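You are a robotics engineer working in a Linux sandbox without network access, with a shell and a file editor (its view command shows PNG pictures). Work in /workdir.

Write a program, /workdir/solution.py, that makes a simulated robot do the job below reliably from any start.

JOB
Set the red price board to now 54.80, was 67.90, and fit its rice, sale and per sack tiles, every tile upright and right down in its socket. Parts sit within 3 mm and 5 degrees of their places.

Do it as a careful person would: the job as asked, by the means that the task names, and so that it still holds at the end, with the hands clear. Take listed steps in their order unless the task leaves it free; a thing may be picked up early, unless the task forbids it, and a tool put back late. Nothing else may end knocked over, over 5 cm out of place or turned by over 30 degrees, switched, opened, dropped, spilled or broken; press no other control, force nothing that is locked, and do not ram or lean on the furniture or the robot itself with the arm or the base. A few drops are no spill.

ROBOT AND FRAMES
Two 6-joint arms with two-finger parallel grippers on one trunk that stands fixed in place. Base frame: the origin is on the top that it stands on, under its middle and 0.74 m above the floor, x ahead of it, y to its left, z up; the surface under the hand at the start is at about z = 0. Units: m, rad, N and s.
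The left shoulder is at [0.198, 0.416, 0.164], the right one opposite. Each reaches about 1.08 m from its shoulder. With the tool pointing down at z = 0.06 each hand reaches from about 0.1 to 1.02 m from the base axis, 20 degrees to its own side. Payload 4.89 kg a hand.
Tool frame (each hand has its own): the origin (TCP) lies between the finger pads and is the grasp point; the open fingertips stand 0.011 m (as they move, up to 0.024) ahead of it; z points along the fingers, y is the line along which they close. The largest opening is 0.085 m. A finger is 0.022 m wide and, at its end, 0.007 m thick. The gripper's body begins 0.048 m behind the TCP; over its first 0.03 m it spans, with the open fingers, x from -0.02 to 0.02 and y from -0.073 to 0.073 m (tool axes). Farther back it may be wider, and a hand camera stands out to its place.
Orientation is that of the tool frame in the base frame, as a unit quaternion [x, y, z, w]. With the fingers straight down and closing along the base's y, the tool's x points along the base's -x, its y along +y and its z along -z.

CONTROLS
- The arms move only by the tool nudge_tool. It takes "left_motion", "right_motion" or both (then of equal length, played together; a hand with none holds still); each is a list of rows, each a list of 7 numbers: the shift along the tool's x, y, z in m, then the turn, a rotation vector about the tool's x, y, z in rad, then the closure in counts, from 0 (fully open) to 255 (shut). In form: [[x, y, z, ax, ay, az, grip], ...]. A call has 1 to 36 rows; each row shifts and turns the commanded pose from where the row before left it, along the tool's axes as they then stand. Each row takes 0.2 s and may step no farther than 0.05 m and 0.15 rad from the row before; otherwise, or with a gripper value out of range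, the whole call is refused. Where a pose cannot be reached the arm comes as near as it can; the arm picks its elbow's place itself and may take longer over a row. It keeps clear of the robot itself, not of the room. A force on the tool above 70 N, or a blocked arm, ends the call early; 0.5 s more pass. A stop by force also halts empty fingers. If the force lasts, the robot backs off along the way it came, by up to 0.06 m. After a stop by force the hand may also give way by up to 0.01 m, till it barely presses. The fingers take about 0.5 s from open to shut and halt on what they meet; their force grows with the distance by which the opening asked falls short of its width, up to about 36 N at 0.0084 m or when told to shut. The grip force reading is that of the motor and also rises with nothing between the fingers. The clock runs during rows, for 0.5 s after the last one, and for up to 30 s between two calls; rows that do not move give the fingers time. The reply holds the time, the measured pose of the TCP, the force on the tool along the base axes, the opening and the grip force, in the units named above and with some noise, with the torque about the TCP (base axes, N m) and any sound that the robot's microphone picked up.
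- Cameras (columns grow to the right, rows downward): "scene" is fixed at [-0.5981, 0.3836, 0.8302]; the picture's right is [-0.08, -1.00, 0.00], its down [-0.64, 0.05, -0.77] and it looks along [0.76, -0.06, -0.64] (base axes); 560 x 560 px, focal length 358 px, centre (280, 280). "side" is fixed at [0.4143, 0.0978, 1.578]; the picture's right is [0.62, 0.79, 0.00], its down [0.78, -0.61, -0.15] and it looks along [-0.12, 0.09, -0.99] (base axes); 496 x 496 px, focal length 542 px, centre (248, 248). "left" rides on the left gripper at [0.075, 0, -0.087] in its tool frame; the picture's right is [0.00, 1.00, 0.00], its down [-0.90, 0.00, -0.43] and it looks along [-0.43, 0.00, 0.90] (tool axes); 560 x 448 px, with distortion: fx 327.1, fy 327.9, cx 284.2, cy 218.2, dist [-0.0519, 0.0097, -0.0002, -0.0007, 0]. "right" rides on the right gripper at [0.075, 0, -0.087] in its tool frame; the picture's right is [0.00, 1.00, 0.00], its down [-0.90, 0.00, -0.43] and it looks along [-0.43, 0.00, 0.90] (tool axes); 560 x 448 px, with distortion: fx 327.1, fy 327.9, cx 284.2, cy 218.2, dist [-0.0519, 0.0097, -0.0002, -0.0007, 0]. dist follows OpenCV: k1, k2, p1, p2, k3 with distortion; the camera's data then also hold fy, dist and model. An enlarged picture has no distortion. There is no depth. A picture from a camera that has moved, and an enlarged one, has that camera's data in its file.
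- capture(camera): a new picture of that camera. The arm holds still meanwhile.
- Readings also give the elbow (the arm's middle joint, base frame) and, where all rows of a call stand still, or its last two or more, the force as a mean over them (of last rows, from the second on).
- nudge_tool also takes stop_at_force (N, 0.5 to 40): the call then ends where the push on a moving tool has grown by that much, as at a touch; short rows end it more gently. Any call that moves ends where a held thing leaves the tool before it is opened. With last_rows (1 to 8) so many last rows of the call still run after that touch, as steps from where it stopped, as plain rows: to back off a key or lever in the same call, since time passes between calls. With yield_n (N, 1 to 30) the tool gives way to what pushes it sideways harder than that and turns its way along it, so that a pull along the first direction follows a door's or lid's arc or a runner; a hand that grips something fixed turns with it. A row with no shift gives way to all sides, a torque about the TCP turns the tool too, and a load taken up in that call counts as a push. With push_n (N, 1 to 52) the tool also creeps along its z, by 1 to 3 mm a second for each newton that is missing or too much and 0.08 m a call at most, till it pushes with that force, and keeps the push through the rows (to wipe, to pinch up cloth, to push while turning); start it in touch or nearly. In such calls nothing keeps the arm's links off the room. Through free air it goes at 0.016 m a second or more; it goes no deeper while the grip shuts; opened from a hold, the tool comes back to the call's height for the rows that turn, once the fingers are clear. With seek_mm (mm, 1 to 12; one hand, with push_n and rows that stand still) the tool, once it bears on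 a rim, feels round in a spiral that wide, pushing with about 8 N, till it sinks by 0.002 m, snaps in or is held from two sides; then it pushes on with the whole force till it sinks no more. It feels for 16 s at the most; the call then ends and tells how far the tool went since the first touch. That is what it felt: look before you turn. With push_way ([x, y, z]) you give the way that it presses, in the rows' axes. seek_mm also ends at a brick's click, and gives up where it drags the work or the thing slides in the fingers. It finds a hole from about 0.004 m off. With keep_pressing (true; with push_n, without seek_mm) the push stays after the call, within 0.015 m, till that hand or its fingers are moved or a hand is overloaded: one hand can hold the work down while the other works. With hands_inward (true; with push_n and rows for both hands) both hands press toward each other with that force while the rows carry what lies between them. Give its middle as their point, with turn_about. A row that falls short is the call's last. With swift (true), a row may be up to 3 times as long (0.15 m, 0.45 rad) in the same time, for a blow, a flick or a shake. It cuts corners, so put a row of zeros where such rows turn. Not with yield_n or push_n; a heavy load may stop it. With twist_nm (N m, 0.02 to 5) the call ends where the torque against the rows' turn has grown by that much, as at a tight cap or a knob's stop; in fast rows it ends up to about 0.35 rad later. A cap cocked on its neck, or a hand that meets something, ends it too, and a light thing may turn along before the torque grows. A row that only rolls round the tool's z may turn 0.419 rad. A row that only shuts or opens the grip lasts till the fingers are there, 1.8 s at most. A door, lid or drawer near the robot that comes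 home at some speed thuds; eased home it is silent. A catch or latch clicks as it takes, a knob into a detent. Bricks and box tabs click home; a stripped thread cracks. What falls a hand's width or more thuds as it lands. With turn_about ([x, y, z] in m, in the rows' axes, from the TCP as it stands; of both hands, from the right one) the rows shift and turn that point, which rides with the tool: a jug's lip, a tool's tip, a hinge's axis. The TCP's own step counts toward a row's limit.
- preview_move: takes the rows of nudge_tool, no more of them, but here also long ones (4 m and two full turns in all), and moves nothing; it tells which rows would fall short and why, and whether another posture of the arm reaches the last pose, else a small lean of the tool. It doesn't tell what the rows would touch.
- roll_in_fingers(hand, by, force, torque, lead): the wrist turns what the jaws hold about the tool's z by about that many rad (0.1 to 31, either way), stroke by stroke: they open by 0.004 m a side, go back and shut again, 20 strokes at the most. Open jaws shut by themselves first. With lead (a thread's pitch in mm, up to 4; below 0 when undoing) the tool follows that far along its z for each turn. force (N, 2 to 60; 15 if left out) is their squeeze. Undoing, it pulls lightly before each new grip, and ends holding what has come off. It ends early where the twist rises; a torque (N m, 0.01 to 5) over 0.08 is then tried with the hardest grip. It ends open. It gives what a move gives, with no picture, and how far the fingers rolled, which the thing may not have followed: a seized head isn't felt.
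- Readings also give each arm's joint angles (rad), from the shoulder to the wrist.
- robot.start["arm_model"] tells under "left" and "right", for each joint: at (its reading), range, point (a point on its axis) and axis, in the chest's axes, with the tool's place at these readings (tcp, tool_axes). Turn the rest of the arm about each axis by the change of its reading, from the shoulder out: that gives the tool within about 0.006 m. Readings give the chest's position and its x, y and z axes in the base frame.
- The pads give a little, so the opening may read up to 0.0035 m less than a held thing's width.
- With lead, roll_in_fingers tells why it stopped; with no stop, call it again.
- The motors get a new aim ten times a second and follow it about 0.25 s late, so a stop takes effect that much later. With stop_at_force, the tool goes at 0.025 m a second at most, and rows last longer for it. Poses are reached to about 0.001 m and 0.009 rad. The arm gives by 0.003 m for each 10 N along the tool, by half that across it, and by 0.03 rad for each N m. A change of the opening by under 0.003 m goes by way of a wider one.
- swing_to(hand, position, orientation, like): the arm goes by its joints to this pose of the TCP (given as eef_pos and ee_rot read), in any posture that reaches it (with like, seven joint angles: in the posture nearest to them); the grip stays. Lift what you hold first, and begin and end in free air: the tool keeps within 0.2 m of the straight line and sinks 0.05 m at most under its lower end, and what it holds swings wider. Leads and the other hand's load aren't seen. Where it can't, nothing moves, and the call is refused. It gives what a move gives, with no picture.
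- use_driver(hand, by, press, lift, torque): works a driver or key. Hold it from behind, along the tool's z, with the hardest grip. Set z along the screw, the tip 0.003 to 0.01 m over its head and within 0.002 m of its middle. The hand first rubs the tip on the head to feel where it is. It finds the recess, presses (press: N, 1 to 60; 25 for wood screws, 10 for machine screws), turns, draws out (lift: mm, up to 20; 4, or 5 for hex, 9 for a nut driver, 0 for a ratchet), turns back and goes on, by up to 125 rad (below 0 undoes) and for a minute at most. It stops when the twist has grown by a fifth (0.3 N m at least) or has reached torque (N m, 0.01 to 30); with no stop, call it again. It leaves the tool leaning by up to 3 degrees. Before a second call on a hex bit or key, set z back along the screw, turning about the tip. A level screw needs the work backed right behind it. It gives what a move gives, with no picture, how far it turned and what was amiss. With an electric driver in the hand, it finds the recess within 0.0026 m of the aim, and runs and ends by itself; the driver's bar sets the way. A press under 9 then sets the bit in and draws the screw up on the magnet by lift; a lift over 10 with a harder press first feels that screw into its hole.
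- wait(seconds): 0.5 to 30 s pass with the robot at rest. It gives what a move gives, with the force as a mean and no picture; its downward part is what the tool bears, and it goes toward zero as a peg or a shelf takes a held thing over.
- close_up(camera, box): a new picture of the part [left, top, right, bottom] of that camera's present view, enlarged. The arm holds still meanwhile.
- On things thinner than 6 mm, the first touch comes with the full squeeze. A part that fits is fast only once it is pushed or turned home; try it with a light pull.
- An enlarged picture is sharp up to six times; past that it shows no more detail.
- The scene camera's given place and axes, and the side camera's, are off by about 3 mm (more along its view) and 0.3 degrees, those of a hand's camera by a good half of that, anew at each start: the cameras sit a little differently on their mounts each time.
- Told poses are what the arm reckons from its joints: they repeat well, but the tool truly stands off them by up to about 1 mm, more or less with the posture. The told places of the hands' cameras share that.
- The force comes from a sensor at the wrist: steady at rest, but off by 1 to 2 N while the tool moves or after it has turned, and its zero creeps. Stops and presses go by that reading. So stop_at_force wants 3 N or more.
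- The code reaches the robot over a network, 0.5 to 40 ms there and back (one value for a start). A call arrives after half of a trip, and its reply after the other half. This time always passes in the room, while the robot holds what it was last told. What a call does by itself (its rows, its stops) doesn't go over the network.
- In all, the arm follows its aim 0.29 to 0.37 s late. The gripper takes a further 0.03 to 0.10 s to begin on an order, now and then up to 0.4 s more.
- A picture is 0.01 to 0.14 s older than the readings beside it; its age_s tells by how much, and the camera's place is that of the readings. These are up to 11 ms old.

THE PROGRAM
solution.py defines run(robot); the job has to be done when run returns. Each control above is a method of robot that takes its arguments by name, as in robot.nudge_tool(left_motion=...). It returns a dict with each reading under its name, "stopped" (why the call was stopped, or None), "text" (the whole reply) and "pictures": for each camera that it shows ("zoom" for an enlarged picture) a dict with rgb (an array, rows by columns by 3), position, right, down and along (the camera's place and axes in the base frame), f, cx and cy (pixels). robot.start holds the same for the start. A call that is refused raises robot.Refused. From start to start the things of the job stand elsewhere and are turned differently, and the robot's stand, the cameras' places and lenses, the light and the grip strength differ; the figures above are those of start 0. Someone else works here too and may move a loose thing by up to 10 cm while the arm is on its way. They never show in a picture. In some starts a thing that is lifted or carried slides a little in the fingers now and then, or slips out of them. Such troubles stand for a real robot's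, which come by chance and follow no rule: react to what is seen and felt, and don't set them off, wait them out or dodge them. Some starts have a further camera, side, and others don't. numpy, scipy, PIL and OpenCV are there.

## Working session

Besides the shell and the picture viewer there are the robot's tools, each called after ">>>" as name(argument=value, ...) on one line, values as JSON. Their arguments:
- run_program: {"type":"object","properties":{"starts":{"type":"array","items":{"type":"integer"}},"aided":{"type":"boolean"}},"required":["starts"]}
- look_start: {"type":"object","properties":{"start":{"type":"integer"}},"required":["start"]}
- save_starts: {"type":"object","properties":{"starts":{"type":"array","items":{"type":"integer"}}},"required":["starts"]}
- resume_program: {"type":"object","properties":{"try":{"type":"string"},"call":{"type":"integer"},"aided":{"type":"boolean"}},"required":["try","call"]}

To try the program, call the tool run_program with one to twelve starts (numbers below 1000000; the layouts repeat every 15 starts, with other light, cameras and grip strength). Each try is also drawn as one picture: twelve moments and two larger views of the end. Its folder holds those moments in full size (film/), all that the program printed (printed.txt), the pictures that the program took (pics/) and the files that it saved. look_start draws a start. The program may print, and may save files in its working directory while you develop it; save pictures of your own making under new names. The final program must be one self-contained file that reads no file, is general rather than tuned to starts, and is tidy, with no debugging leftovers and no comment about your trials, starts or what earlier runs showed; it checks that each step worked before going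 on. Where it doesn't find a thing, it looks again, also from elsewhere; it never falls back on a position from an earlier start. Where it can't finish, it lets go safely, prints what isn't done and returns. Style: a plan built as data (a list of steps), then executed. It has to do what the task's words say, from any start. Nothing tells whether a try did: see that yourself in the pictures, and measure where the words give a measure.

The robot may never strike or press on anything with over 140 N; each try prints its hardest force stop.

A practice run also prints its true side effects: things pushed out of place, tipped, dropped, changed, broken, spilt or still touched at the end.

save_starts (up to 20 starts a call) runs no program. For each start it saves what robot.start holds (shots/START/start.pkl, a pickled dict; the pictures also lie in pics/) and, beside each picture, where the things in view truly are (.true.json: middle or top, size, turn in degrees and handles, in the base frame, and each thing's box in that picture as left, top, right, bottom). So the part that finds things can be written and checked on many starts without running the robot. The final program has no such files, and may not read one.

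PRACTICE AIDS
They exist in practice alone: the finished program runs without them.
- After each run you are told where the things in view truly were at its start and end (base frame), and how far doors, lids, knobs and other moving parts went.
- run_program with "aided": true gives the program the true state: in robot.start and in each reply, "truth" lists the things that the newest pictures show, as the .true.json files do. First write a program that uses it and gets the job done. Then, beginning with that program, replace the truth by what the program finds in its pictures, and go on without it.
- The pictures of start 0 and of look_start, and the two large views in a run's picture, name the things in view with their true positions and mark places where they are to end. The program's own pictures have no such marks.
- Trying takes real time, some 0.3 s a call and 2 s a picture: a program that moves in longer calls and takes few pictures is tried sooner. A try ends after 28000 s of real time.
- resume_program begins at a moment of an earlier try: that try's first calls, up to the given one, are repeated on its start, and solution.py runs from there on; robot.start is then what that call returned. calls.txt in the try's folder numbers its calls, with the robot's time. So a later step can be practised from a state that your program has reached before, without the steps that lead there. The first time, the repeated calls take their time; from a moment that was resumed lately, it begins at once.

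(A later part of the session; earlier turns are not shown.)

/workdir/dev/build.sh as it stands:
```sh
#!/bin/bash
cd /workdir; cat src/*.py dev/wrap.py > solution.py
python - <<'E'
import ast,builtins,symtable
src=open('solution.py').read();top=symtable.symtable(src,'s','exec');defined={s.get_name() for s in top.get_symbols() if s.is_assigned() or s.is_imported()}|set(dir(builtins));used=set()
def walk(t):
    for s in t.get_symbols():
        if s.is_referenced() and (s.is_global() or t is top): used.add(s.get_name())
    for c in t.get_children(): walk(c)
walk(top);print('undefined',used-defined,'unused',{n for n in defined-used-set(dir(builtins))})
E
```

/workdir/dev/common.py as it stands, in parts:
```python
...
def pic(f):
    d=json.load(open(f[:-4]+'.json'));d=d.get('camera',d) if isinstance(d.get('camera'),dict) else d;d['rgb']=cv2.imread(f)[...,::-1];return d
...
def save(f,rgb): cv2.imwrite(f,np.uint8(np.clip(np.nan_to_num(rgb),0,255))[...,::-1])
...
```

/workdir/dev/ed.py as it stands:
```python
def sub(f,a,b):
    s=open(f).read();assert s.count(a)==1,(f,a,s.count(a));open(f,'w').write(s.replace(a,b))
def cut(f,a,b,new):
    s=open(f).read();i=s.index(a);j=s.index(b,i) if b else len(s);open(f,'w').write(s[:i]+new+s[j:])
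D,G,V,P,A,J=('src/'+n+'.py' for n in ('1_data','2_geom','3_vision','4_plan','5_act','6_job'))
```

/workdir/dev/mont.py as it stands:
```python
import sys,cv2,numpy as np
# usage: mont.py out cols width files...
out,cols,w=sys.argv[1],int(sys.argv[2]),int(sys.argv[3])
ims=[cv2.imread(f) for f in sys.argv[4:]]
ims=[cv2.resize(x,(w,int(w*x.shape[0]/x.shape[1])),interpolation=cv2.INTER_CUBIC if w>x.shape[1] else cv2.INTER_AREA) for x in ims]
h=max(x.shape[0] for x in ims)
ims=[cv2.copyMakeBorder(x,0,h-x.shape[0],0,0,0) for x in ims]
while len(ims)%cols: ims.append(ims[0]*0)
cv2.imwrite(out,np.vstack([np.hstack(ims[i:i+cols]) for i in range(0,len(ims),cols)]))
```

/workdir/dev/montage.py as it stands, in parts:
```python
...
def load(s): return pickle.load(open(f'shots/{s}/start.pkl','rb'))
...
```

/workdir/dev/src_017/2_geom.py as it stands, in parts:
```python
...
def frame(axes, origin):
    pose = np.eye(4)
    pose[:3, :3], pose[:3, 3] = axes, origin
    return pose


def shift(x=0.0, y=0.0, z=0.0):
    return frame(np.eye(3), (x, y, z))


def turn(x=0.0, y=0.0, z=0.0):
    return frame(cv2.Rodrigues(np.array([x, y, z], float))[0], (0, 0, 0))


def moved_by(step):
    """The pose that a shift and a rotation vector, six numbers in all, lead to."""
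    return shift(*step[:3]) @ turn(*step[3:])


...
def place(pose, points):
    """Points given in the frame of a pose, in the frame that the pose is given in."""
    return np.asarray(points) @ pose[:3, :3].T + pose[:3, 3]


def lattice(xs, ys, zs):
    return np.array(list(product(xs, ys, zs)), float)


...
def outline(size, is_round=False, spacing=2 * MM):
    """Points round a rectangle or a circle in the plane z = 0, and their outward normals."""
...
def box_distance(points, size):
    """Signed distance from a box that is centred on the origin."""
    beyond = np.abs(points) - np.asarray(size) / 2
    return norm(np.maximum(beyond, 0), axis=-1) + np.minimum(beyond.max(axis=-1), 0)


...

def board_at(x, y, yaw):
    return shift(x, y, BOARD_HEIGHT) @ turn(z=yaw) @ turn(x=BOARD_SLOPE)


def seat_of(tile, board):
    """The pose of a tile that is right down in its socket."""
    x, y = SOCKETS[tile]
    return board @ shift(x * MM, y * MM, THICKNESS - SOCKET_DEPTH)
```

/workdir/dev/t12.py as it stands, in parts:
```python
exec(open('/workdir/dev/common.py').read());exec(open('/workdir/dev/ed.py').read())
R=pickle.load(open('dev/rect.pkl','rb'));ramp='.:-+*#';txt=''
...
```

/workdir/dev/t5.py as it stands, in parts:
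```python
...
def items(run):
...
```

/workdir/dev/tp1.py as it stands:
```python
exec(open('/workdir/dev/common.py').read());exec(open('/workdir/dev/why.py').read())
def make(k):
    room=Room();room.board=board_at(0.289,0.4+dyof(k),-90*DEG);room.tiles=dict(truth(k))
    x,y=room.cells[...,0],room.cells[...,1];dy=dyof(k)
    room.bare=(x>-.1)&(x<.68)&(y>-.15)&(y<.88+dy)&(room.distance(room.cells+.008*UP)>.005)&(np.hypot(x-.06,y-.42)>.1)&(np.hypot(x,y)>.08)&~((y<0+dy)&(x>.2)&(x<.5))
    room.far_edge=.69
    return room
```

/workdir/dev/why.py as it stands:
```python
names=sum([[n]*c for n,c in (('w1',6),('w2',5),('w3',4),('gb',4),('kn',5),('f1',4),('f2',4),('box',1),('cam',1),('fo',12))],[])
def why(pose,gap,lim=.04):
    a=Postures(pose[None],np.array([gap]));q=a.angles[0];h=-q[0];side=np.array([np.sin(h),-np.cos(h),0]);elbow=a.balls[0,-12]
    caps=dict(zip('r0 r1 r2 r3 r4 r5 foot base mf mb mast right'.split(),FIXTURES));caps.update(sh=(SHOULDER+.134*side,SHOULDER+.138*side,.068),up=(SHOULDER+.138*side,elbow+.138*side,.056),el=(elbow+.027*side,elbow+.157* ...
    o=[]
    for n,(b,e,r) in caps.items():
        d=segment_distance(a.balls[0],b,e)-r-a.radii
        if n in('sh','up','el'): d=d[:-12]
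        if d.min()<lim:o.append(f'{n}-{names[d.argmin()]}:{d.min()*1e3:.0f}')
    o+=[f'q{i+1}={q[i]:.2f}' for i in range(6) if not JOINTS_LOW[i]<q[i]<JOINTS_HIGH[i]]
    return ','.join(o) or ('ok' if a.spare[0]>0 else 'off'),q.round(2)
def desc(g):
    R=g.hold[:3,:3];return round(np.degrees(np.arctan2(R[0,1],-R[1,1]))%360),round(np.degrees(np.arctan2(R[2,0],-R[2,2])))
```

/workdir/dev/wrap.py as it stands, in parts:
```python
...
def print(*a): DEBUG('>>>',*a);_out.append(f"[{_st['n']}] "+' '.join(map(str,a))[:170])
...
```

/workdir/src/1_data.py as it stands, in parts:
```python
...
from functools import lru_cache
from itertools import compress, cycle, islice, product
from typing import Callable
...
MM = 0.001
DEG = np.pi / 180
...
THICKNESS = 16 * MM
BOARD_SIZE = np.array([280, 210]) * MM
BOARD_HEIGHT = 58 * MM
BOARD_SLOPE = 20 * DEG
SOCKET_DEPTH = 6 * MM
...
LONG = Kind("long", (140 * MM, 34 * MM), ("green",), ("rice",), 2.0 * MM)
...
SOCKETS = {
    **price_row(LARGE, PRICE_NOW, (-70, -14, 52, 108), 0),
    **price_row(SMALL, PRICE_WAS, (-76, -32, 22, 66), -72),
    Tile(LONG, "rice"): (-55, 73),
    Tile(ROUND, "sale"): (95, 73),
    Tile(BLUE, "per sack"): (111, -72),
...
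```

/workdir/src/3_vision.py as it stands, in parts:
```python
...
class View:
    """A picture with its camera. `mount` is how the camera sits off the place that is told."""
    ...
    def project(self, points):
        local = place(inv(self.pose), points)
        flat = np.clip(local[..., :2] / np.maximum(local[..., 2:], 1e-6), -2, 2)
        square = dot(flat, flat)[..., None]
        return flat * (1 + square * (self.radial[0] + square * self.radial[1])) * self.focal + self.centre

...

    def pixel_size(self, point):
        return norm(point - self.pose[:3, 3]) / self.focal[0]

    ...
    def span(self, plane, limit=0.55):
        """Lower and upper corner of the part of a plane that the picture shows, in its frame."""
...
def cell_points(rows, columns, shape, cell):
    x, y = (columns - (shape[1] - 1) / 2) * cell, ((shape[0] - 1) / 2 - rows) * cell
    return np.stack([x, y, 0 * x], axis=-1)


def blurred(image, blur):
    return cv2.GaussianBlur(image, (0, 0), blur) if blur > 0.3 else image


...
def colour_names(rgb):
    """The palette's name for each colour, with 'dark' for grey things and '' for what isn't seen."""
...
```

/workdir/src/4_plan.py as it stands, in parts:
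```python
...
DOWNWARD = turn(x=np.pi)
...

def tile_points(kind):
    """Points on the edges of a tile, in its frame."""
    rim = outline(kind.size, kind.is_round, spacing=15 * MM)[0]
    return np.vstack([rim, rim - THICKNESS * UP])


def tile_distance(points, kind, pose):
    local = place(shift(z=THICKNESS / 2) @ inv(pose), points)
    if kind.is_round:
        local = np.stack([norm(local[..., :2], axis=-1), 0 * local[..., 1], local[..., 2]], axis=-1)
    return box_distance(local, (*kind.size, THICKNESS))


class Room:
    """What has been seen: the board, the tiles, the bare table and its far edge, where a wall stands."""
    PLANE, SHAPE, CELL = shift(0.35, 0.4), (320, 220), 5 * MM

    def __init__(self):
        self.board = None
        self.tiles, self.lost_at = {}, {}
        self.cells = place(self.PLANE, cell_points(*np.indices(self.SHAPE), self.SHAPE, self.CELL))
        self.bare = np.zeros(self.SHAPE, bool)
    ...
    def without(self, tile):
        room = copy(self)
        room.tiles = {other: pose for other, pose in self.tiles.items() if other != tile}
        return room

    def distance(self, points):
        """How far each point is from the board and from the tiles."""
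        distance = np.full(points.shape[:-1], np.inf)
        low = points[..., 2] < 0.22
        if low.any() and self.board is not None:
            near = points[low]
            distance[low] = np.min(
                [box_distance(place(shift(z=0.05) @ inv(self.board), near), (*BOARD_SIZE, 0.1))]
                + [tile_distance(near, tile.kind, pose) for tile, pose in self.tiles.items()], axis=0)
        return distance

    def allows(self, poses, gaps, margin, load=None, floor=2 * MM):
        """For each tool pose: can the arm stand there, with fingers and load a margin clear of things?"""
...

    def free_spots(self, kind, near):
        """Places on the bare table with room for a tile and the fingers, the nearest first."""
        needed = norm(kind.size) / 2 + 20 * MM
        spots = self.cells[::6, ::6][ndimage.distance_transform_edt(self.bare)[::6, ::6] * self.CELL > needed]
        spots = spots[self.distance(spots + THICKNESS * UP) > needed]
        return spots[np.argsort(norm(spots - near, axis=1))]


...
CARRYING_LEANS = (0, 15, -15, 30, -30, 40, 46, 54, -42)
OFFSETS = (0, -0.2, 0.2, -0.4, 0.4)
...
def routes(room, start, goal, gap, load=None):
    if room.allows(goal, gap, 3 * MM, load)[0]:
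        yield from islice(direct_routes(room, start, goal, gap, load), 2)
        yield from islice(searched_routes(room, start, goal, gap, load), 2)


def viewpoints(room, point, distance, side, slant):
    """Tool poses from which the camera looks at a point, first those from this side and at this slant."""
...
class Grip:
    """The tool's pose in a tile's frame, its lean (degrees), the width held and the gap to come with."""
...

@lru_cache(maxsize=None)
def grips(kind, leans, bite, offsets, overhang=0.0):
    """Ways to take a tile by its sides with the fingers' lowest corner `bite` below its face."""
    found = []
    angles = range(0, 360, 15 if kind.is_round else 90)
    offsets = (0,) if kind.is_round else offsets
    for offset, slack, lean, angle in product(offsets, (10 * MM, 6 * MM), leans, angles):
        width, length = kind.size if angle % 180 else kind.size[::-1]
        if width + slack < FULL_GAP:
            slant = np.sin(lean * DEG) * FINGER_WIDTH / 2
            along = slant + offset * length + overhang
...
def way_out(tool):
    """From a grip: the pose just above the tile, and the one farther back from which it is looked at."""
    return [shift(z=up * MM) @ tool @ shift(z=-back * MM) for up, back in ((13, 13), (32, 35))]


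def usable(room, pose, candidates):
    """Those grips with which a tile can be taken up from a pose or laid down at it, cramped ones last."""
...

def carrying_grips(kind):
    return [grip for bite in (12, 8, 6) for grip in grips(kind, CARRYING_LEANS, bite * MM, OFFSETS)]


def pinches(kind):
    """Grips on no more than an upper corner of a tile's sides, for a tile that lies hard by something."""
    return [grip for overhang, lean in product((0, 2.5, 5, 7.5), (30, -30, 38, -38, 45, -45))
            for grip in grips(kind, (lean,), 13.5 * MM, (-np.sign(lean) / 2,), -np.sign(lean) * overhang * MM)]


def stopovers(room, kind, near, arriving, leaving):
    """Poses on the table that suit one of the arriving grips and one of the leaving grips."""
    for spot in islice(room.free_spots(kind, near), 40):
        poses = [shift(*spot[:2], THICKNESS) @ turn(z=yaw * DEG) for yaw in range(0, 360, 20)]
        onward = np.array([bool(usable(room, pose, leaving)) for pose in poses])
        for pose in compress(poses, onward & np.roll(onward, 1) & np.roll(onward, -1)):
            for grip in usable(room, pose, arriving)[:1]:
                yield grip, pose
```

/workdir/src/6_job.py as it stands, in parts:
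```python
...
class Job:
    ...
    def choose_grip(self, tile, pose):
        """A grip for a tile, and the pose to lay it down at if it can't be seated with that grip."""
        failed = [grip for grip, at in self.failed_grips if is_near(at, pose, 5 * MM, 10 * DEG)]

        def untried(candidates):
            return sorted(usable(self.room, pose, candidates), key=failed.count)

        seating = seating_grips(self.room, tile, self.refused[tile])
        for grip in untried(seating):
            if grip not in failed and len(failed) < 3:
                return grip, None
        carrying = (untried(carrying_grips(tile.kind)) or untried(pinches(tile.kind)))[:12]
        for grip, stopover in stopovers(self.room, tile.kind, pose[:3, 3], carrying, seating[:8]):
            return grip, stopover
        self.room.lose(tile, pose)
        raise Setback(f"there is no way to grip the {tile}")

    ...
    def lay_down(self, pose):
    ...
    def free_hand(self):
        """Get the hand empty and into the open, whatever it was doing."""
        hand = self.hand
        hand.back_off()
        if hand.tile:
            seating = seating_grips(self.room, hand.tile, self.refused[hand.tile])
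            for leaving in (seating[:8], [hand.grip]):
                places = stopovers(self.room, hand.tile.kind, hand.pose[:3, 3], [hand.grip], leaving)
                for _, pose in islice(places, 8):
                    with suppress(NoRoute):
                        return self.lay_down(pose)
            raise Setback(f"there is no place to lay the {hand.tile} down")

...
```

>>> run_program(starts=[33,35], aided=true)

```text
start 33: the program ran to its end; ended at 1372 s after 951 calls; force stops 0; side effects: none; picture: runs/023_start33/film.png
truly, at the start (base frame, m): large five tile middle [0.343, 0.825, 0.009], turned -66.0 degrees; large four tile middle [0.347, 0.73, 0.009], turned -109.0 degrees; large eight tile middle [0.178, 0.726, 0.009], turned -1.0 degrees; large zero tile middle [0.355, 0.911, 0.009], turned 28.0 degrees; small six tile middle [0.37, 0.3, 0.009], turned -165.0 degrees; small seven tile middle [0.111, 0.294, 0.009], turned 144.0 degrees; small nine tile middle [0.183, 0.125, 0.009], turned -178.0 degrees; small zero tile middle [0.258, 0.219, 0.009], turned -137.0 degrees; rice name tile middle [0.508, 0.827, 0.008], turned -175.0 degrees; per sack tile middle [0.458, 0.266, 0.008], turned -6.0 degrees; round sale tile middle [0.452, 0.376, 0.008], turned 116.0 degrees; long tongue middle [0.37, 0.055, 0.006], turned -90.0 degrees; price board middle [0.292, 0.5, 0.047], turned -90.0 degrees; short tongue middle [0.365, -0.03, 0.006], turned -90.0 degrees; small two tile middle [0.275, 0.155, 0.009], turned -65.0 degrees; clamp knob middle [0.22, 0.01, 0.014], turned -90.0 degrees
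truly, at the end (base frame, m): large five tile middle [0.26, 0.753, 0.015], turned -92.0 degrees; large four tile middle [0.289, 0.514, 0.061], turned -90.0 degrees; large eight tile middle [0.289, 0.448, 0.061], turned -90.0 degrees; large zero tile middle [0.289, 0.392, 0.061], turned -90.0 degrees; small six tile middle [0.221, 0.576, 0.036], turned -90.0 degrees; small seven tile middle [0.233, 0.338, 0.02], turned -158.0 degrees; small nine tile middle [0.221, 0.478, 0.036], turned -90.0 degrees; small zero tile middle [0.116, 0.263, 0.008], turned 33.0 degrees; rice name tile middle [0.358, 0.555, 0.085], turned -90.0 degrees; per sack tile middle [0.221, 0.389, 0.035], turned -90.0 degrees; round sale tile middle [0.358, 0.405, 0.085], turned -90.0 degrees; large six tile middle [0.21, 0.795, 0.009], turned -103.0 degrees; large three tile middle [0.21, 0.88, 0.009], turned -100.0 degrees; price board middle [0.292, 0.5, 0.047], turned -90.0 degrees; slipper sign middle [0.22, -0.435, 0.018], turned -84.0 degrees
ROP 0
[309] Trying to fit the large '0' tile: the large '0' tile slipped out of the fingers
DROP 6
[343] Trying to fit the small '6' tile: the small '6' tile slipped out of the fingers
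DROP 7
[378] Trying to fit the small '7' tile: the small '7' tile slipped out of the fingers
[444] Trying to fit the small '7' tile: the small '7' tile is not in sight
[510] Trying to fit the small '7' tile: the small '7' tile is not in sight
[574] Trying to fit the small '7' tile: the small '7' tile is not in sight
DROP 9
[585] Trying to fit the small '9' tile: the small '9' tile slipped out of the fingers
DROP 0
[622] Trying to fit the small '0' tile: the small '0' tile slipped out of the fingers
[688] Trying to fit the small '0' tile: the small '0' tile is not in sight
[755] Trying to fit the small '0' tile: the small '0' tile is not in sight
[823] Trying to fit the small '0' tile: the small '0' tile is not in sight
DROP rice
[834] Trying to fit the long 'rice' tile: the long 'rice' tile slipped out of the fingers
DROP sale
[868] Trying to fit the round 'sale' tile: the round 'sale' tile slipped out of the fingers
DROP per sack
[901] Trying to fit the blue 'per sack' tile: the blue 'per sack' tile slipped out of the fingers
[949] Trying to see that the board reads right: not in place: large '5' tile, small '7' tile, small '0' tile
[951] Not done: fit the large '5' tile
[951] Not done: fit the small '7' tile
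[951] Not done: fit the small '0' tile
[951] Not done: see that the board reads right

start 35: the program ran to its end; ended at 1116 s after 749 calls; force stops 0; side effects: none; picture: runs/023_start35/film.png
truly, at the start (base frame, m): large five tile middle [0.281, 0.8, 0.009], turned -6.0 degrees; large four tile middle [0.297, 0.699, 0.009], turned -110.0 degrees; large eight tile middle [0.144, 0.683, 0.009], turned -156.0 degrees; large zero tile middle [0.427, 0.894, 0.009], turned -122.0 degrees; small six tile middle [0.387, 0.292, 0.009], turned -100.0 degrees; small seven tile middle [0.059, 0.263, 0.009], turned 69.0 degrees; small nine tile middle [0.237, 0.097, 0.009], turned -73.0 degrees; small zero tile middle [0.174, 0.271, 0.009], turned 148.0 degrees; rice name tile middle [0.403, 0.73, 0.008], turned 56.0 degrees; per sack tile middle [0.305, 0.245, 0.008], turned -89.0 degrees; round sale tile middle [0.473, 0.3, 0.008], turned -79.0 degrees; short tongue middle [0.365, -0.03, 0.006], turned -90.0 degrees; long tongue middle [0.37, 0.055, 0.006], turned -90.0 degrees; large three tile middle [0.21, 0.88, 0.009], turned -100.0 degrees; large six tile middle [0.21, 0.795, 0.009], turned -102.0 degrees; stand post middle [0.455, -0.211, 0.009], turned -180.0 degrees
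truly, at the end (base frame, m): large five tile middle [0.287, 0.656, 0.02], turned 0.0 degrees; large four tile middle [0.289, 0.514, 0.061], turned -90.0 degrees; large eight tile middle [0.289, 0.448, 0.061], turned -90.0 degrees; large zero tile middle [0.289, 0.392, 0.061], turned -90.0 degrees; small six tile middle [0.221, 0.576, 0.036], turned -90.0 degrees; small seven tile middle [0.221, 0.532, 0.036], turned -90.0 degrees; small nine tile middle [0.356, 0.316, 0.008], turned -146.0 degrees; small zero tile middle [0.221, 0.434, 0.036], turned -90.0 degrees; rice name tile middle [0.358, 0.555, 0.085], turned -90.0 degrees; per sack tile middle [0.221, 0.389, 0.035], turned -90.0 degrees; round sale tile middle [0.415, 0.392, 0.008], turned -84.0 degrees; large six tile middle [0.21, 0.795, 0.009], turned -102.0 degrees; large three tile middle [0.21, 0.88, 0.009], turned -100.0 degrees; price board middle [0.292, 0.5, 0.047], turned -90.0 degrees; slipper sign middle [0.22, -0.435, 0.018], turned -84.0 degrees
he large '0' tile: the large '0' tile slipped out of the fingers
DROP 6
[329] Trying to fit the small '6' tile: the small '6' tile slipped out of the fingers
DROP 7
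[378] Trying to fit the small '7' tile: the small '7' tile slipped out of the fingers
DROP 9
[425] Trying to fit the small '9' tile: the small '9' tile slipped out of the fingers
[488] Trying to fit the small '9' tile: the small '9' tile is not in sight
[551] Trying to fit the small '9' tile: the small '9' tile is not in sight
[614] Trying to fit the small '9' tile: the small '9' tile is not in sight
DROP 0
[625] Trying to fit the small '0' tile: the small '0' tile slipped out of the fingers
[658] Trying to fit the long 'rice' tile: the fingers didn't close on the long 'rice' tile
DROP rice
[672] Trying to fit the long 'rice' tile: the long 'rice' tile slipped out of the fingers
DROP sale
[707] Trying to fit the round 'sale' tile: the round 'sale' tile slipped out of the fingers
[710] Trying to fit the round 'sale' tile: there is no way to grip the round 'sale' tile
[713] Trying to fit the round 'sale' tile: there is no way to grip the round 'sale' tile
[716] Trying to fit the round 'sale' tile: there is no way to grip the round 'sale' tile
[747] Trying to see that the board reads right: not in place: large '5' tile, small '9' tile, round 'sale' tile
[749] Not done: fit the large '5' tile
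[749] Not done: fit the small '9' tile
[749] Not done: fit the round 'sale' tile
[749] Not done: see that the board reads right
```

```bash
cd /workdir && for r in 023_start33 023_start35; do grep -E "DROP|search.*@" runs/$r/log.txt | sed 's/  */ /g; s/ tile//' | cut -c1-80; done; ls runs/023_start33/film; ls runs/023_start33/pics | tail -5; python - <<'E'
import json,glob
f=sorted(glob.glob('/workdir/runs/023_start33/pics/*.true.json'));print(len(f))
import pickle
c=pickle.load(open('/workdir/runs/023_start33/calls.pkl','rb'))
seen={}
for n,k,r in c[-60:]:
    for t in r.get('truth') or []: seen[t.get('name')]=t
for n in ('large five tile','small seven tile','small zero tile'): print(seen.get(n))
E
```

```text
[39 61s] >>> DROP large '5' @[308.3 712.2 91.8]/-80/12
[240 340s] >>> DROP large '4' @[372.3 648.4 141.5]/-102/7
[244 344s] search large '4' @[348.1 678.2 16. ]/-82/0
[274 392s] >>> DROP large '8' @[279.8 657.4 111.9]/-33/7
[278 396s] search large '8' @[266.3 676.4 16. ]/-26/0
[308 449s] >>> DROP large '0' @[364.9 408.9 139.6]/-84/19
[312 452s] search large '0' @[360.3 405.9 97.2]/-90/20
[342 498s] >>> DROP small '6' @[381. 353.5 142.1]/-151/4
[346 502s] search small '6' @[391.4 294.3 16. ]/-164/0
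[377 554s] >>> DROP small '7' @[244.5 353.3 101.8]/-148/11
[584 832s] >>> DROP small '9' @[311.4 302.8 92.6]/-133/10
[588 835s] search small '9' @[320.8 253.9 16. ]/-141/0
[621 887s] >>> DROP small '0' @[286.2 402. 122.4]/-98/16
[833 1176s] >>> DROP long 'rice' @[456.8 646.1 135.5]/-122/12
[837 1180s] search long 'rice' @[468.4 661.9 16. ]/-128/0
[867 1232s] >>> DROP round 'sale' @[383. 354.1 144.2]/-64/17
[871 1236s] search round 'sale' @[390.5 200.5 16. ]/-18/0
[900 1285s] >>> DROP blue 'per sack' @[419.9 316.3 123.4]/-22/4
[905 1290s] search blue 'per sack' @[430.9 308.9 16. ]/-18/0
[40 64s] >>> DROP large '5' @[280.4 669.6 110.1]/-71/16
[260 376s] >>> DROP large '8' @[ 72.4 639.4 81.8]/-66/0
[264 381s] search large '8' @[ 79.5 650.3 16. ]/-70/0
[294 430s] >>> DROP large '0' @[440.1 501. 129.5]/-99/14
[298 433s] search large '0' @[460.6 520.9 16. ]/-97/0
[328 479s] >>> DROP small '6' @[363.4 477.1 133.2]/-94/11
[332 482s] search small '6' @[331.9 444.5 87. ]/-89/20
[377 558s] >>> DROP small '7' @[297.3 419.4 121.1]/-113/15
[381 561s] search small '7' @[211.1 276. 16. ]/178/0
[424 636s] >>> DROP small '9' @[318.7 396.8 135. ]/-85/14
[624 906s] >>> DROP small '0' @[239.2 324.8 90.2]/-148/10
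[628 910s] search small '0' @[238.1 297.1 16. ]/-162/0
[661 961s] search long 'rice' @[499.8 733.6 16. ]/58/0
[671 982s] >>> DROP long 'rice' @[435.9 604.7 146.4]/-160/13
[675 985s] search long 'rice' @[457.6 585.1 16. ]/-67/0
[706 1034s] >>> DROP round 'sale' @[431.2 387.9 140.1]/-82/8
[710 1039s] search round 'sale' @[416.9 392.3 16. ]/-83/0
[713 1049s] search round 'sale' @[416.3 392. 16. ]/-83/0
[716 1058s] search round 'sale' @[416.4 391.9 16. ]/-84/0
00_0s.png
01_55s.png
02_94s.png
03_156s.png
04_220s.png
05_341s.png
06_475s.png
07_687s.png
08_807s.png
09_995s.png
10_1165s.png
11_1372s.png
983_zoom.png
991_zoom.json
991_zoom.png
998_zoom.json
998_zoom.png
0
{'name': 'large five tile', 'centre': [0.26, 0.753, 0.015], 'size': [0.04, 0.056, 0.019], 'yaw': -92.0, 'tilt': 163, 'foot_top_z': [-0.003, 0.032]}
{'name': 'small seven tile', 'centre': [0.233, 0.338, 0.02], 'size': [0.028, 0.04, 0.018], 'yaw': -158.0, 'tilt': 90, 'foot_top_z': [0.0, 0.04]}
{'name': 'small zero tile', 'centre': [0.116, 0.263, 0.008], 'size': [0.028, 0.04, 0.018], 'yaw': 33.0, 'tilt': 180, 'foot_top_z': [-0.001, 0.018]}
```

```bash
cd /workdir && cat > dev/t38.py <<'E'
exec(open('/workdir/dev/common.py').read())
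out=[]
for run,pts in (('023_start33',[(.26,.753,.015),(.233,.338,.02),(.116,.263,.008)]),('023_start35',[(.287,.656,.02),(.356,.316,.008),(.415,.392,.008)])):
    fs=sorted(glob.glob(f'runs/{run}/pics/*left.png'),key=lambda f:int(f.split('/')[-1].split('_')[0]))[-24:]
    V=[View(pic(f),I,one) for f in fs]
    for p in pts:
        c=sorted(V,key=lambda v:norm(v.project(np.array(p))-[280,130]))
        for v in (c[0],c[2]):
            x,y=v.project(np.array(p));im=cv2.getRectSubPix(v.rgb,(130,110),(float(x),float(y)));out.append(cv2.resize(im,None,fx=2.5,fy=2.5,interpolation=cv2.INTER_CUBIC)*1.4)
save('view/a.png',np.vstack([np.hstack(out[i:i+4]) for i in (0,4,8)]))
E
python dev/t38.py
```

```text
(no output)
```

View /workdir/view/a.png

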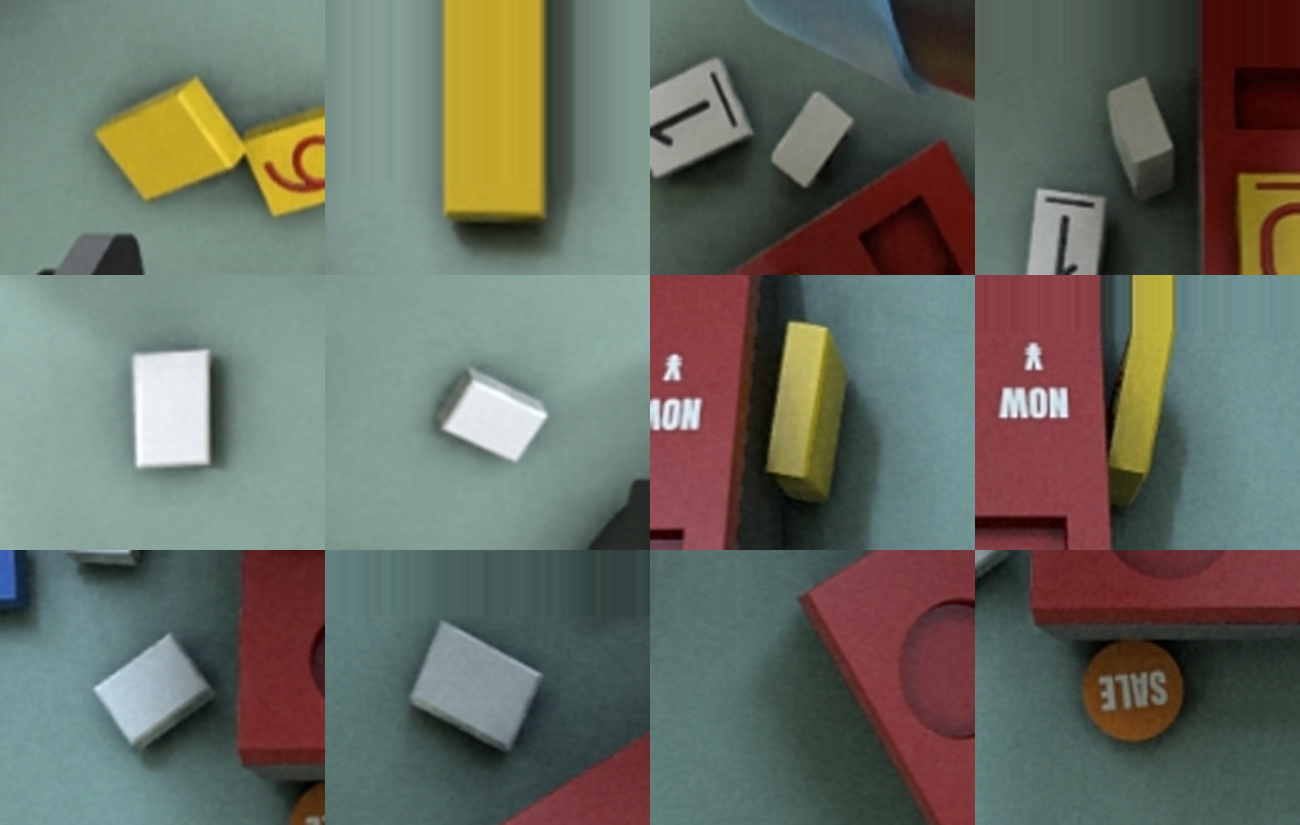

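```bash
cd /workdir && python - <<'E'
import pickle
c=pickle.load(open('/workdir/runs/023_start33/calls.pkl','rb'))
seen={}
for n,k,r in c:
    for t in r.get('truth') or []: seen[t.get('name')]=t
for n,t in seen.items():
    if 'tile' not in n or n.split()[0] in('rice','per','round'): print(str(t)[:200])
E
python dev/mont.py view/a.png 2 600 $(ls runs/023_start35/pics/*zoom.png | sort -t/ -k4 -n | head -4)
```

```text
{'name': 'rice name tile', 'centre': [0.358, 0.555, 0.085], 'size': [0.14, 0.034, 0.016], 'yaw': -90.0, 'tilt': 20, 'foot_top_z': [0.071, 0.098]}
{'name': 'per sack tile', 'centre': [0.221, 0.389, 0.035], 'size': [0.032, 0.028, 0.016], 'yaw': -90.0, 'tilt': 20, 'foot_top_z': [0.023, 0.047]}
{'name': 'round sale tile', 'centre': [0.358, 0.405, 0.085], 'size': [0.042, 0.042, 0.016], 'yaw': -90.0, 'tilt': 20, 'foot_top_z': [0.07, 0.099]}
{'name': 'long tongue', 'centre': [0.37, 0.055, 0.006], 'size': [0.052, 0.012, 0.181], 'yaw': -90.0, 'tilt': 90, 'foot_top_z': [0.0, 0.012]}
{'name': 'price board', 'centre': [0.292, 0.5, 0.047], 'size': [0.28, 0.201, 0.094], 'yaw': -90.0, 'tilt': 0, 'foot_top_z': [0.0, 0.094]}
{'name': 'short tongue', 'centre': [0.365, -0.03, 0.006], 'size': [0.044, 0.012, 0.131], 'yaw': -90.0, 'tilt': 90, 'foot_top_z': [0.0, 0.012]}
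{'name': 'clamp knob', 'centre': [0.22, 0.01, 0.014], 'size': [0.031, 0.031, 0.028], 'yaw': -90.0, 'tilt': 0, 'foot_top_z': [0.0, 0.028]}
{'name': 'slipper sign', 'centre': [0.22, -0.435, 0.018], 'size': [0.11, 0.024, 0.036], 'yaw': -84.0, 'tilt': 0, 'foot_top_z': [0.0, 0.036]}
```

View /workdir/view/a.png

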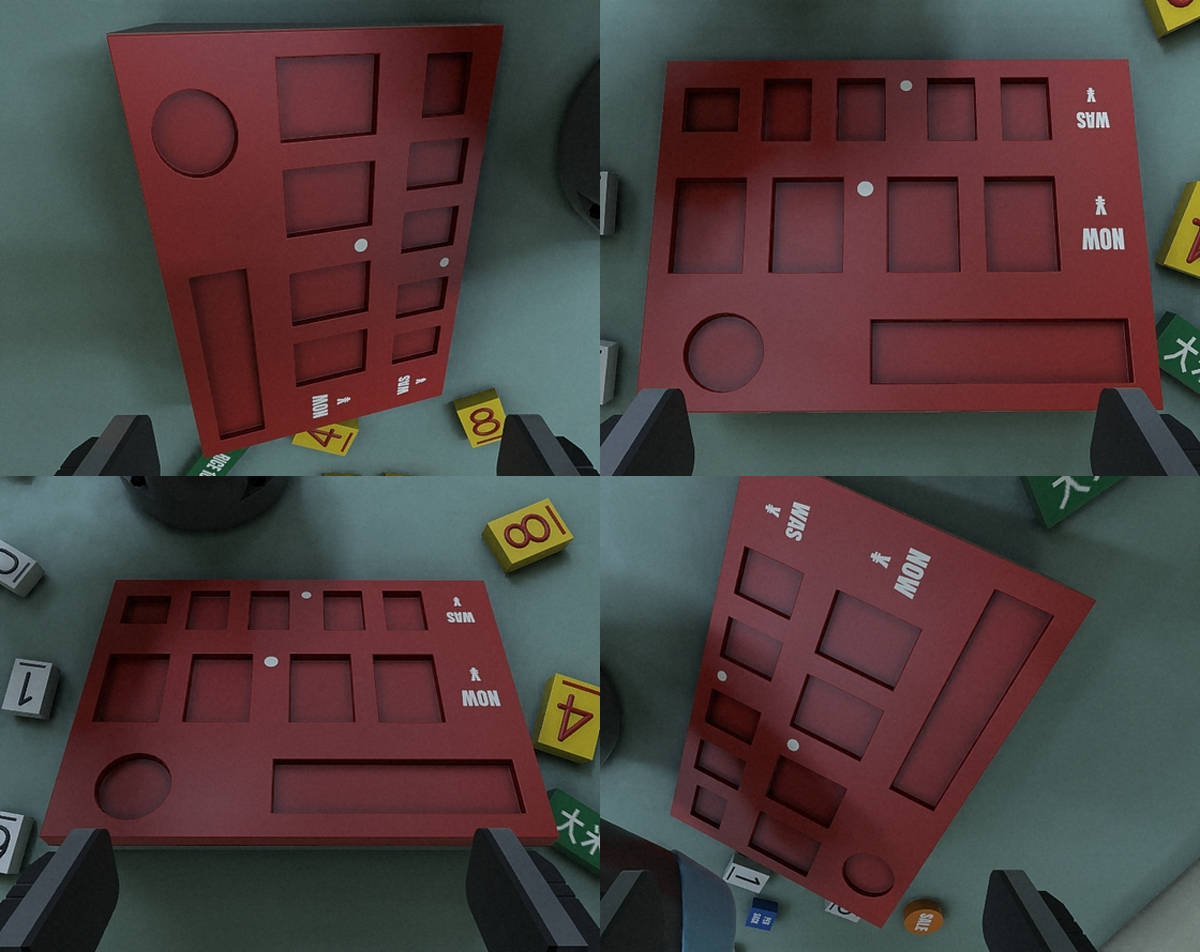

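```bash
cd /workdir && cp -r src dev/src_023 && python - <<'E'
exec(open('dev/ed.py').read())
sub(D,'BOARD_HEIGHT = 58 * MM\n','BOARD_HEIGHT, BOARD_BACK = 58 * MM, 104 * MM\n')
sub(D,'from itertools import compress, cycle, islice, product','from itertools import chain, compress, cycle, islice, product')
# geometry of tiles moves up
s=open(P).read();i=s.index('def tile_points(');j=s.index('class Room:');tp=s[i:j];open(P,'w').write(s[:i]+s[j:])
sub(G,'def board_at(x, y, yaw):',tp+'''def turned_over(pose):
    """The pose of a tile that fills the same space with its face on the other side."""
    return pose @ shift(z=-THICKNESS) @ turn(x=np.pi)


def on_table(kind, attitude):
    """The pose of a tile that touches the table, with its middle over the origin."""
    points = place(attitude, tile_points(kind))
    return shift(*-points[:, :2].mean(axis=0), -points[:, 2].min()) @ attitude


def board_distance(points, board):
    slab = box_distance(place(shift(z=0.05) @ inv(board), points), (*BOARD_SIZE, 0.1))
    return np.maximum(slab, place(turn(x=BOARD_SLOPE) @ inv(board), points)[..., 1] - BOARD_BACK)


def board_at(x, y, yaw):''')
cut(G,'def tile_points(','def tile_distance(','''@lru_cache(maxsize=None)
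def tile_points(kind):
    """Points on the edges of a tile, in its frame."""
    rim = outline(kind.size, kind.is_round, spacing=(8 if kind.is_round else 20) * MM)[0]
    if not kind.is_round:
        rim = np.vstack([rim, lattice((-0.5, 0.5), (-0.5, 0.5), (0,)) * (*kind.size, 0)])
    return np.vstack([rim, rim - (0, 0, THICKNESS)])


''')
sub(P,'''            distance[low] = np.min(
                [box_distance(place(shift(z=0.05) @ inv(self.board), near), (*BOARD_SIZE, 0.1))]
                + [tile_distance(near, tile.kind, pose) for tile, pose in self.tiles.items()], axis=0)''','''            to_tiles = [tile_distance(near, tile.kind, pose) for tile, pose in self.tiles.items()]
            distance[low] = np.min([board_distance(near, self.board), *to_tiles], axis=0)''')
sub(V,'''    def pixel_size(self, point):''','''    def covered(self, points):
        """A mask of the pixels that a convex thing with these corners covers."""
        hull = cv2.convexHull(np.int32(np.round(16 * self.project(points))))
        return cv2.fillConvexPoly(np.zeros(self.rgb.shape[:2], np.uint8), hull, 1, shift=4).view(bool)

    def pixel_size(self, point):''')
open(V,'a').write('''

def stray_votes(view, kind, known):
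    """For each pixel: 1 if it has the kind's colour and no known tile is there, -1 for table and board."""
    names = colour_names(blurred(view.rgb, 0.7))
    votes = np.float32(np.isin(names, kind.colours)) - np.isin(names, ("table", "red"))
    for tile, pose in known.items():
        if place(inv(view.pose), pose[:3, 3])[2] > 0.08:
            votes[view.covered(place(pose, 1.12 * tile_points(tile.kind) + (0, 0, MM)))] = 0
    return votes


def stray_places(view, kind, board, known):
    """Places on the table or the board with a tile-sized patch of the kind's colour that isn't known."""
    votes, places = stray_votes(view, kind, known), []
    cell, (across, along) = 2 * MM, sorted(kind.size)
    for surface in (np.eye(4), board):
        plane = surface @ shift(z=10 * MM)
        low, high = (-BOARD_SIZE / 2, BOARD_SIZE / 2) if surface is board else view.span(plane, 0.35)
        shape = tuple(np.int32((high - low)[::-1] / cell) + 30)
        points = place(plane @ shift(*(low + high) / 2), cell_points(*np.indices(shape), shape, cell))
        seen = cv2.remap(votes, np.float32(view.project(points)), None, cv2.INTER_NEAREST)
        patches, count = ndimage.label(ndimage.binary_opening(ndimage.binary_closing(seen > 0), np.ones((5, 5))))
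        for patch in (patches == number for number in range(1, count + 1)):
            ring = ndimage.binary_dilation(patch, iterations=8) & ~ndimage.binary_dilation(patch, iterations=4)
            area = patch.sum() * cell ** 2
            if 0.5 * across * THICKNESS < area < 2.5 * across * along and np.mean(seen[ring] < 0) > 0.35:
                places.append(points[patch].mean(axis=0))
    return places


def fit_outline(views, kind, near, board, known):
    """The pose of a tile that lies anyhow, from its outline in several pictures, and how well it fits.
    Which of its two broad sides is the face is left open."""
    votes = [stray_votes(view, kind, known) for view in views]
    face = place(board, lattice((-0.51, 0.51), (-0.51, 0.53), (0,)) * (*BOARD_SIZE, 0))
    for view, vote in zip(views, votes):
        vote[view.covered(np.vstack([face, face * (1, 1, 0)])) & ~view.covered(face)] = 0
        if board_distance(np.linspace(near, view.pose[:3, 3]), board).min() < 2 * MM:
            vote[view.covered(face) & (vote < 0)] = 0

    def score(pose):
        return sum(vote[view.covered(place(pose, corners))].sum() for view, vote in zip(views, votes))

    def improved(pose):
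        best = score(pose)
        for size in (4, 4, 2, 2, 2, 1, 1, 1, 0.5, 0.5):
            for step in np.vstack([np.eye(6), -np.eye(6)]) * size * np.repeat([MM, 2 * DEG], 3):
                if (trial := score(pose @ moved_by(step))) > best:
                    best, pose = trial, pose @ moved_by(step)
        return pose

    corners = tile_points(kind) + (0, 0, THICKNESS / 2)
    middles = near + lattice(*[np.arange(-30, 31, 3) * MM] * 3)
    weight = sum(cv2.remap(blurred(vote, max(kind.size) / 4 / view.pixel_size(near)),
                           np.float32(view.project(middles[None])), None, cv2.INTER_LINEAR, borderValue=-1)
                 for view, vote in zip(views, votes))
    guesses = [shift(*middles[weight.argmax()]) @ turn(z=yaw * DEG) @ turn(*np.multiply(tilt, DEG))
               for yaw, tilt in product(range(0, 360, 15), ((0, 0), (25, 0), (0, 25), (90, 0), (0, 90)))]
    pose = max(map(improved, sorted(guesses, key=score)[-6:]), key=score)
    inside, around = ([view.covered(place(pose, corners + margin * np.sign(corners))) for view in views]
                      for margin in (0, 5 * MM))
    union = sum(np.sum(one & (vote != 0) | wider & (vote > 0)) for one, wider, vote in zip(inside, around, votes))
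    return pose @ shift(z=THICKNESS / 2), score(pose) / max(union, sum(map(np.sum, inside)) / 2)
''')
# planning
cut(P,'def carrying_grips(kind):',None,'''def pinches(kind):
    """Grips on no more than an upper corner of a tile's sides, for a tile that lies hard by something."""
    return [grip for overhang, lean in product((0, 2.5, 5, 7.5), (30, -30, 38, -38, 45, -45))
            for grip in grips(kind, (lean,), 13.5 * MM, (-np.sign(lean) / 2,), -np.sign(lean) * overhang * MM)]


def carrying_grips(kind):
    return [grip for bite in (12, 8, 6) for grip in grips(kind, CARRYING_LEANS, bite * MM, OFFSETS)]


def from_behind(candidates):
    return [Grip(turned_over(np.eye(4)) @ one.hold, 180 - one.lean, one.width, one.opening) for one in candidates]


def righting_grips(kind):
    """Grips for a tile that stands on edge or lies face down, with which it can be tipped face up."""
    return [*grips(kind, (45, 55, -45, 70, -70, 90, -90), 13 * MM, OFFSETS),
            *from_behind(grips(kind, (80, -80, 68, 64), 12 * MM, OFFSETS))]


def pointing_down(attitude, candidates):
    return [grip for grip in candidates if (attitude @ grip.hold)[2, 2] < -0.2]


def stopovers(room, kind, near, attitude, arriving, leaving):
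    """Poses on the table that suit one of the arriving grips and one of the leaving grips."""
    stance, arriving = on_table(kind, attitude), [one for one in pointing_down(attitude, arriving)]
    for spot in islice(room.free_spots(kind, near), 40 if arriving else 0):
        poses = [shift(*spot) @ turn(z=yaw * DEG) @ stance for yaw in range(0, 360, 20)]
        onward = np.array([bool(usable(room, pose, leaving)) for pose in poses])
        for pose in compress(poses, onward & np.roll(onward, 1) & np.roll(onward, -1)):
            for grip in usable(room, pose, arriving)[:1]:
                yield grip, pose


def tippings(room, kind, near, arriving):
    """Poses on the table as nearly face up as the grips allow; let go there, a tile tips flat."""
    places = np.array([shift(*spot) @ turn(z=yaw * DEG) for spot, yaw in
                       product(room.free_spots(kind, near, 45 * MM)[:90:3], range(0, 360, 30))]).reshape(-1, 4, 4)
    for tilt, grip, way in product((0, 20, 35, 45, 52, 58), arriving, (1, -1)):
        attitude = turn(*way * tilt * DEG * grip.hold[:3, 1])
        poses = places @ on_table(kind, attitude)
        if pointing_down(attitude, [grip]):
            for pose in poses[room.allows(poses @ grip.hold, grip.opening, 12 * MM)][:3]:
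                if usable(room, pose, [grip]):
                    yield grip, pose


def layings(room, kind, near, arriving, seating):
    """Grips and poses to lay a tile down with: ready for seating, or else face up, or else face down
    where there is room to turn it over."""
    return chain(stopovers(room, kind, near, np.eye(4), [one for one in arriving if abs(one.lean) < 65], seating),
                 tippings(room, kind, near, arriving),
                 stopovers(room, kind, near, DOWNWARD, arriving, pointing_down(DOWNWARD, righting_grips(kind))))
''')
sub(P,'[one for one in pointing_down(attitude, arriving)]','pointing_down(attitude, arriving)')
sub(P,'''    def free_spots(self, kind, near):''','''    def free_spots(self, kind, near, margin=20 * MM):''')
sub(P,'norm(kind.size) / 2 + 20 * MM','norm(kind.size) / 2 + margin')
# job
sub(J,'''        carrying = (untried(carrying_grips(tile.kind)) or untried(pinches(tile.kind)))[:12]
        for grip, stopover in stopovers(self.room, tile.kind, pose[:3, 3], carrying, seating[:8]):
            return grip, stopover
''','''        kind = tile.kind
        for candidates in (carrying_grips(kind), righting_grips(kind), from_behind(carrying_grips(kind)),
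                           pinches(kind) + from_behind(pinches(kind))):
            for choice in layings(self.room, kind, pose[:3, 3], untried(candidates)[:12], seating[:8]):
                return choice
''')
sub(J,'''            for leaving in (seating[:8], [hand.grip]):
                places = stopovers(self.room, hand.tile.kind, hand.pose[:3, 3], [hand.grip], leaving)
                for _, pose in islice(places, 8):
                    with suppress(NoRoute):
                        return self.lay_down(pose)
''','''            places = layings(self.room, hand.tile.kind, hand.pose[:3, 3], [hand.grip], seating[:8])
            for _, pose in islice(places, 0, 36, 3):
                with suppress(NoRoute):
                    return self.lay_down(pose)
''')
E
cat > dev/tp9.py <<'E'
exec(open('/workdir/dev/tp1.py').read())
rng=np.random.default_rng(int(sys.argv[1]));fails=[];N=0
while N<int(sys.argv[2]):
    k=rng.integers(15);room=make(k);order=list(SOCKETS);i=rng.integers(11);t=order[i]
    for o in order[:i]: room.tiles[o]=seat_of(o,room.board)
    p=room.tiles.pop(t);s=rng.uniform(0,1);xy=p[:2,3]*(1-s)+seat_of(t,room.board)[:2,3]*s+rng.normal(0,.05,2)
    att=rng.choice(['down','down','x','y'])
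    if t.kind==LONG and att=='y': continue
    p=shift(*xy)@turn(z=rng.uniform(0,6.3))@on_table(t.kind,{'down':DOWNWARD,'x':turn(x=np.pi/2),'y':turn(y=np.pi/2)}[att])
    pts=place(p,tile_points(t.kind))
    if room.distance(pts).min()<.002 or np.hypot(pts[:,0]-.06,pts[:,1]-.42).min()<.075 or np.hypot(pts[:,0],pts[:,1]).min()<.06: continue
    room.tiles[t]=p;N+=1;t0=time.time()
    job=Job.__new__(Job);job.room=room;job.failed_grips=[];job.refused={o:[] for o in SOCKETS}
    print(k,t.kind.name,att,xy.round(2),'clear',round(room.without(t).distance(pts).min()*1e3),end=' ')
    try:
        g,q=job.choose_grip(t,p)
        if q is None: print('direct');continue
        st=viewpoints(room,room.board[:3,3],.36,np.pi,0)[0];a=way_out(p@g.hold)[1]
        r1=len(list(islice(routes(room,st,a,g.opening),1)));r2=len(list(islice(routes(room.without(t),a,way_out(q@g.hold)[1],g.width,place(inv(g.hold),tile_points(t.kind))),1)))
        print('lean',g.lean,'-> tilt',round(np.degrees(np.arccos(np.clip(q[2,2],-1,1)))),'routes',r1,r2,round(time.time()-t0,1),flush=True)
    except Setback: print('FAIL',round(time.time()-t0,1))
E
export OMP_NUM_THREADS=1 OPENBLAS_NUM_THREADS=1; dev/build.sh; (timeout 550 python dev/tp9.py 1 25 > /tmp/f1 2>&1 & timeout 550 python dev/tp9.py 2 25 > /tmp/f2 2>&1; wait); cat /tmp/f1 /tmp/f2
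```

```text
undefined set() unused {'fit_outline', '_tb', 'stray_places'}
12 small down [0.14 0.26] clear 29 lean 116 -> tilt 180 routes 1 1 0.9
6 long x [0.42 0.56] clear 16 FAIL 0.3
5 round down [0.42 0.36] clear 4 lean 116 -> tilt 180 routes 1 1 2.0
7 blue down [0.25 0.26] clear 6 lean 116 -> tilt 180 routes 1 1 1.8
2 large y [0.35 0.7 ] clear 44 lean 90 -> tilt 20 routes 1 1 0.8
5 small down [0.12 0.25] clear 13 lean 116 -> tilt 180 routes 1 1 3.2
0 small down [0.15 0.36] clear 17 lean 142 -> tilt 180 routes 1 1 0.9
2 large down [0.14 0.66] clear 22 lean 116 -> tilt 58 routes 1 1 1.1
8 blue x [0.25 0.12] clear 42 lean 40 -> tilt 0 routes 1 1 0.6
8 large down [0.38 0.64] clear 35 lean 116 -> tilt 180 routes 1 1 1.9
0 large x [0.38 0.56] clear 9 direct
9 blue y [0.47 0.33] clear 65 lean 70 -> tilt 20 routes 1 1 0.7
11 large x [0.45 0.58] clear 38 direct
11 round x [0.45 0.23] clear 36 lean 90 -> tilt 35 routes 1 1 1.0
2 blue down [0.29 0.24] clear 25 lean 116 -> tilt 180 routes 1 1 1.6
9 small down [0.17 0.43] clear 3 FAIL 0.8
10 small down [0.15 0.18] clear 77 lean 116 -> tilt 180 routes 1 1 2.3
8 round y [0.36 0.15] clear 56 lean 70 -> tilt 20 routes 1 1 0.9
11 blue down [0.36 0.11] clear 64 lean 116 -> tilt 180 routes 1 1 1.5
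13 blue y [0.46 0.17] clear 81 lean 46 -> tilt 0 routes 1 1 0.5
0 large down [0.37 0.68] clear 14 lean 116 -> tilt 58 routes 1 1 1.1
6 large down [0.07 0.57] clear 90 lean 116 -> tilt 58 routes 1 1 1.0
10 large down [0.37 0.69] clear 61 lean 116 -> tilt 58 routes 1 1 1.1
6 blue down [0.33 0.19] clear 12 lean 116 -> tilt 180 routes 1 1 1.4
6 small x [0.14 0.31] clear 32 lean 112 -> tilt 58 routes 1 1 1.1
9 blue down [0.42 0.25] clear 88 lean 116 -> tilt 180 routes 1 1 1.5
7 small down [0.19 0.23] clear 68 lean 116 -> tilt 180 routes 1 1 1.7
7 round y [0.41 0.36] clear 4 lean -30 -> tilt 0 routes 1 1 1.0
7 round y [0.42 0.35] clear 21 lean 46 -> tilt 0 routes 1 1 0.8
4 large y [0.1  0.63] clear 62 lean 260 -> tilt 35 routes 1 1 0.7
14 large down [0.16 0.52] clear 2 lean 210 -> tilt 180 routes 1 1 0.9
4 small y [0.21 0.32] clear 12 direct
10 large y [0.37 0.61] clear 6 lean 90 -> tilt 35 routes 1 1 0.9
13 large y [0.13 0.68] clear 33 lean 54 -> tilt 0 routes 1 1 1.0
0 blue down [0.44 0.13] clear 111 lean 116 -> tilt 180 routes 1 1 1.7
12 small x [0.17 0.15] clear 83 lean -30 -> tilt 0 routes 1 1 0.6
5 small x [0.13 0.26] clear 99 lean 210 -> tilt 180 routes 1 1 0.9
9 large y [0.42 0.74] clear 31 lean 54 -> tilt 0 routes 1 1 0.6
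4 small down [0.18 0.17] clear 47 lean 116 -> tilt 180 routes 1 1 1.4
11 long down [0.56 0.52] clear 97 lean 180 -> tilt 180 routes 1 1 0.6
11 large y [0.37 0.56] clear 9 lean 90 -> tilt 20 routes 1 1 0.7
7 blue down [0.38 0.24] clear 77 lean 116 -> tilt 180 routes 1 1 1.7
14 round x [0.41 0.36] clear 5 lean 40 -> tilt 0 routes 1 1 1.0
4 large y [0.38 0.7 ] clear 33 lean 134 -> tilt 180 routes 1 1 1.4
9 blue down [0.42 0.25] clear 90 lean 116 -> tilt 180 routes 1 1 1.5
5 small down [0.14 0.33] clear 24 lean 116 -> tilt 180 routes 1 1 1.1
9 large down [0.41 0.76] clear 46 lean 116 -> tilt 180 routes 1 1 1.4
7 round down [0.44 0.3 ] clear 41 lean 116 -> tilt 180 routes 1 1 1.7
1 large x [0.26 0.77] clear 10 direct
3 blue down [0.2 0.3] clear 34 lean 116 -> tilt 180 routes 1 1 1.4
```

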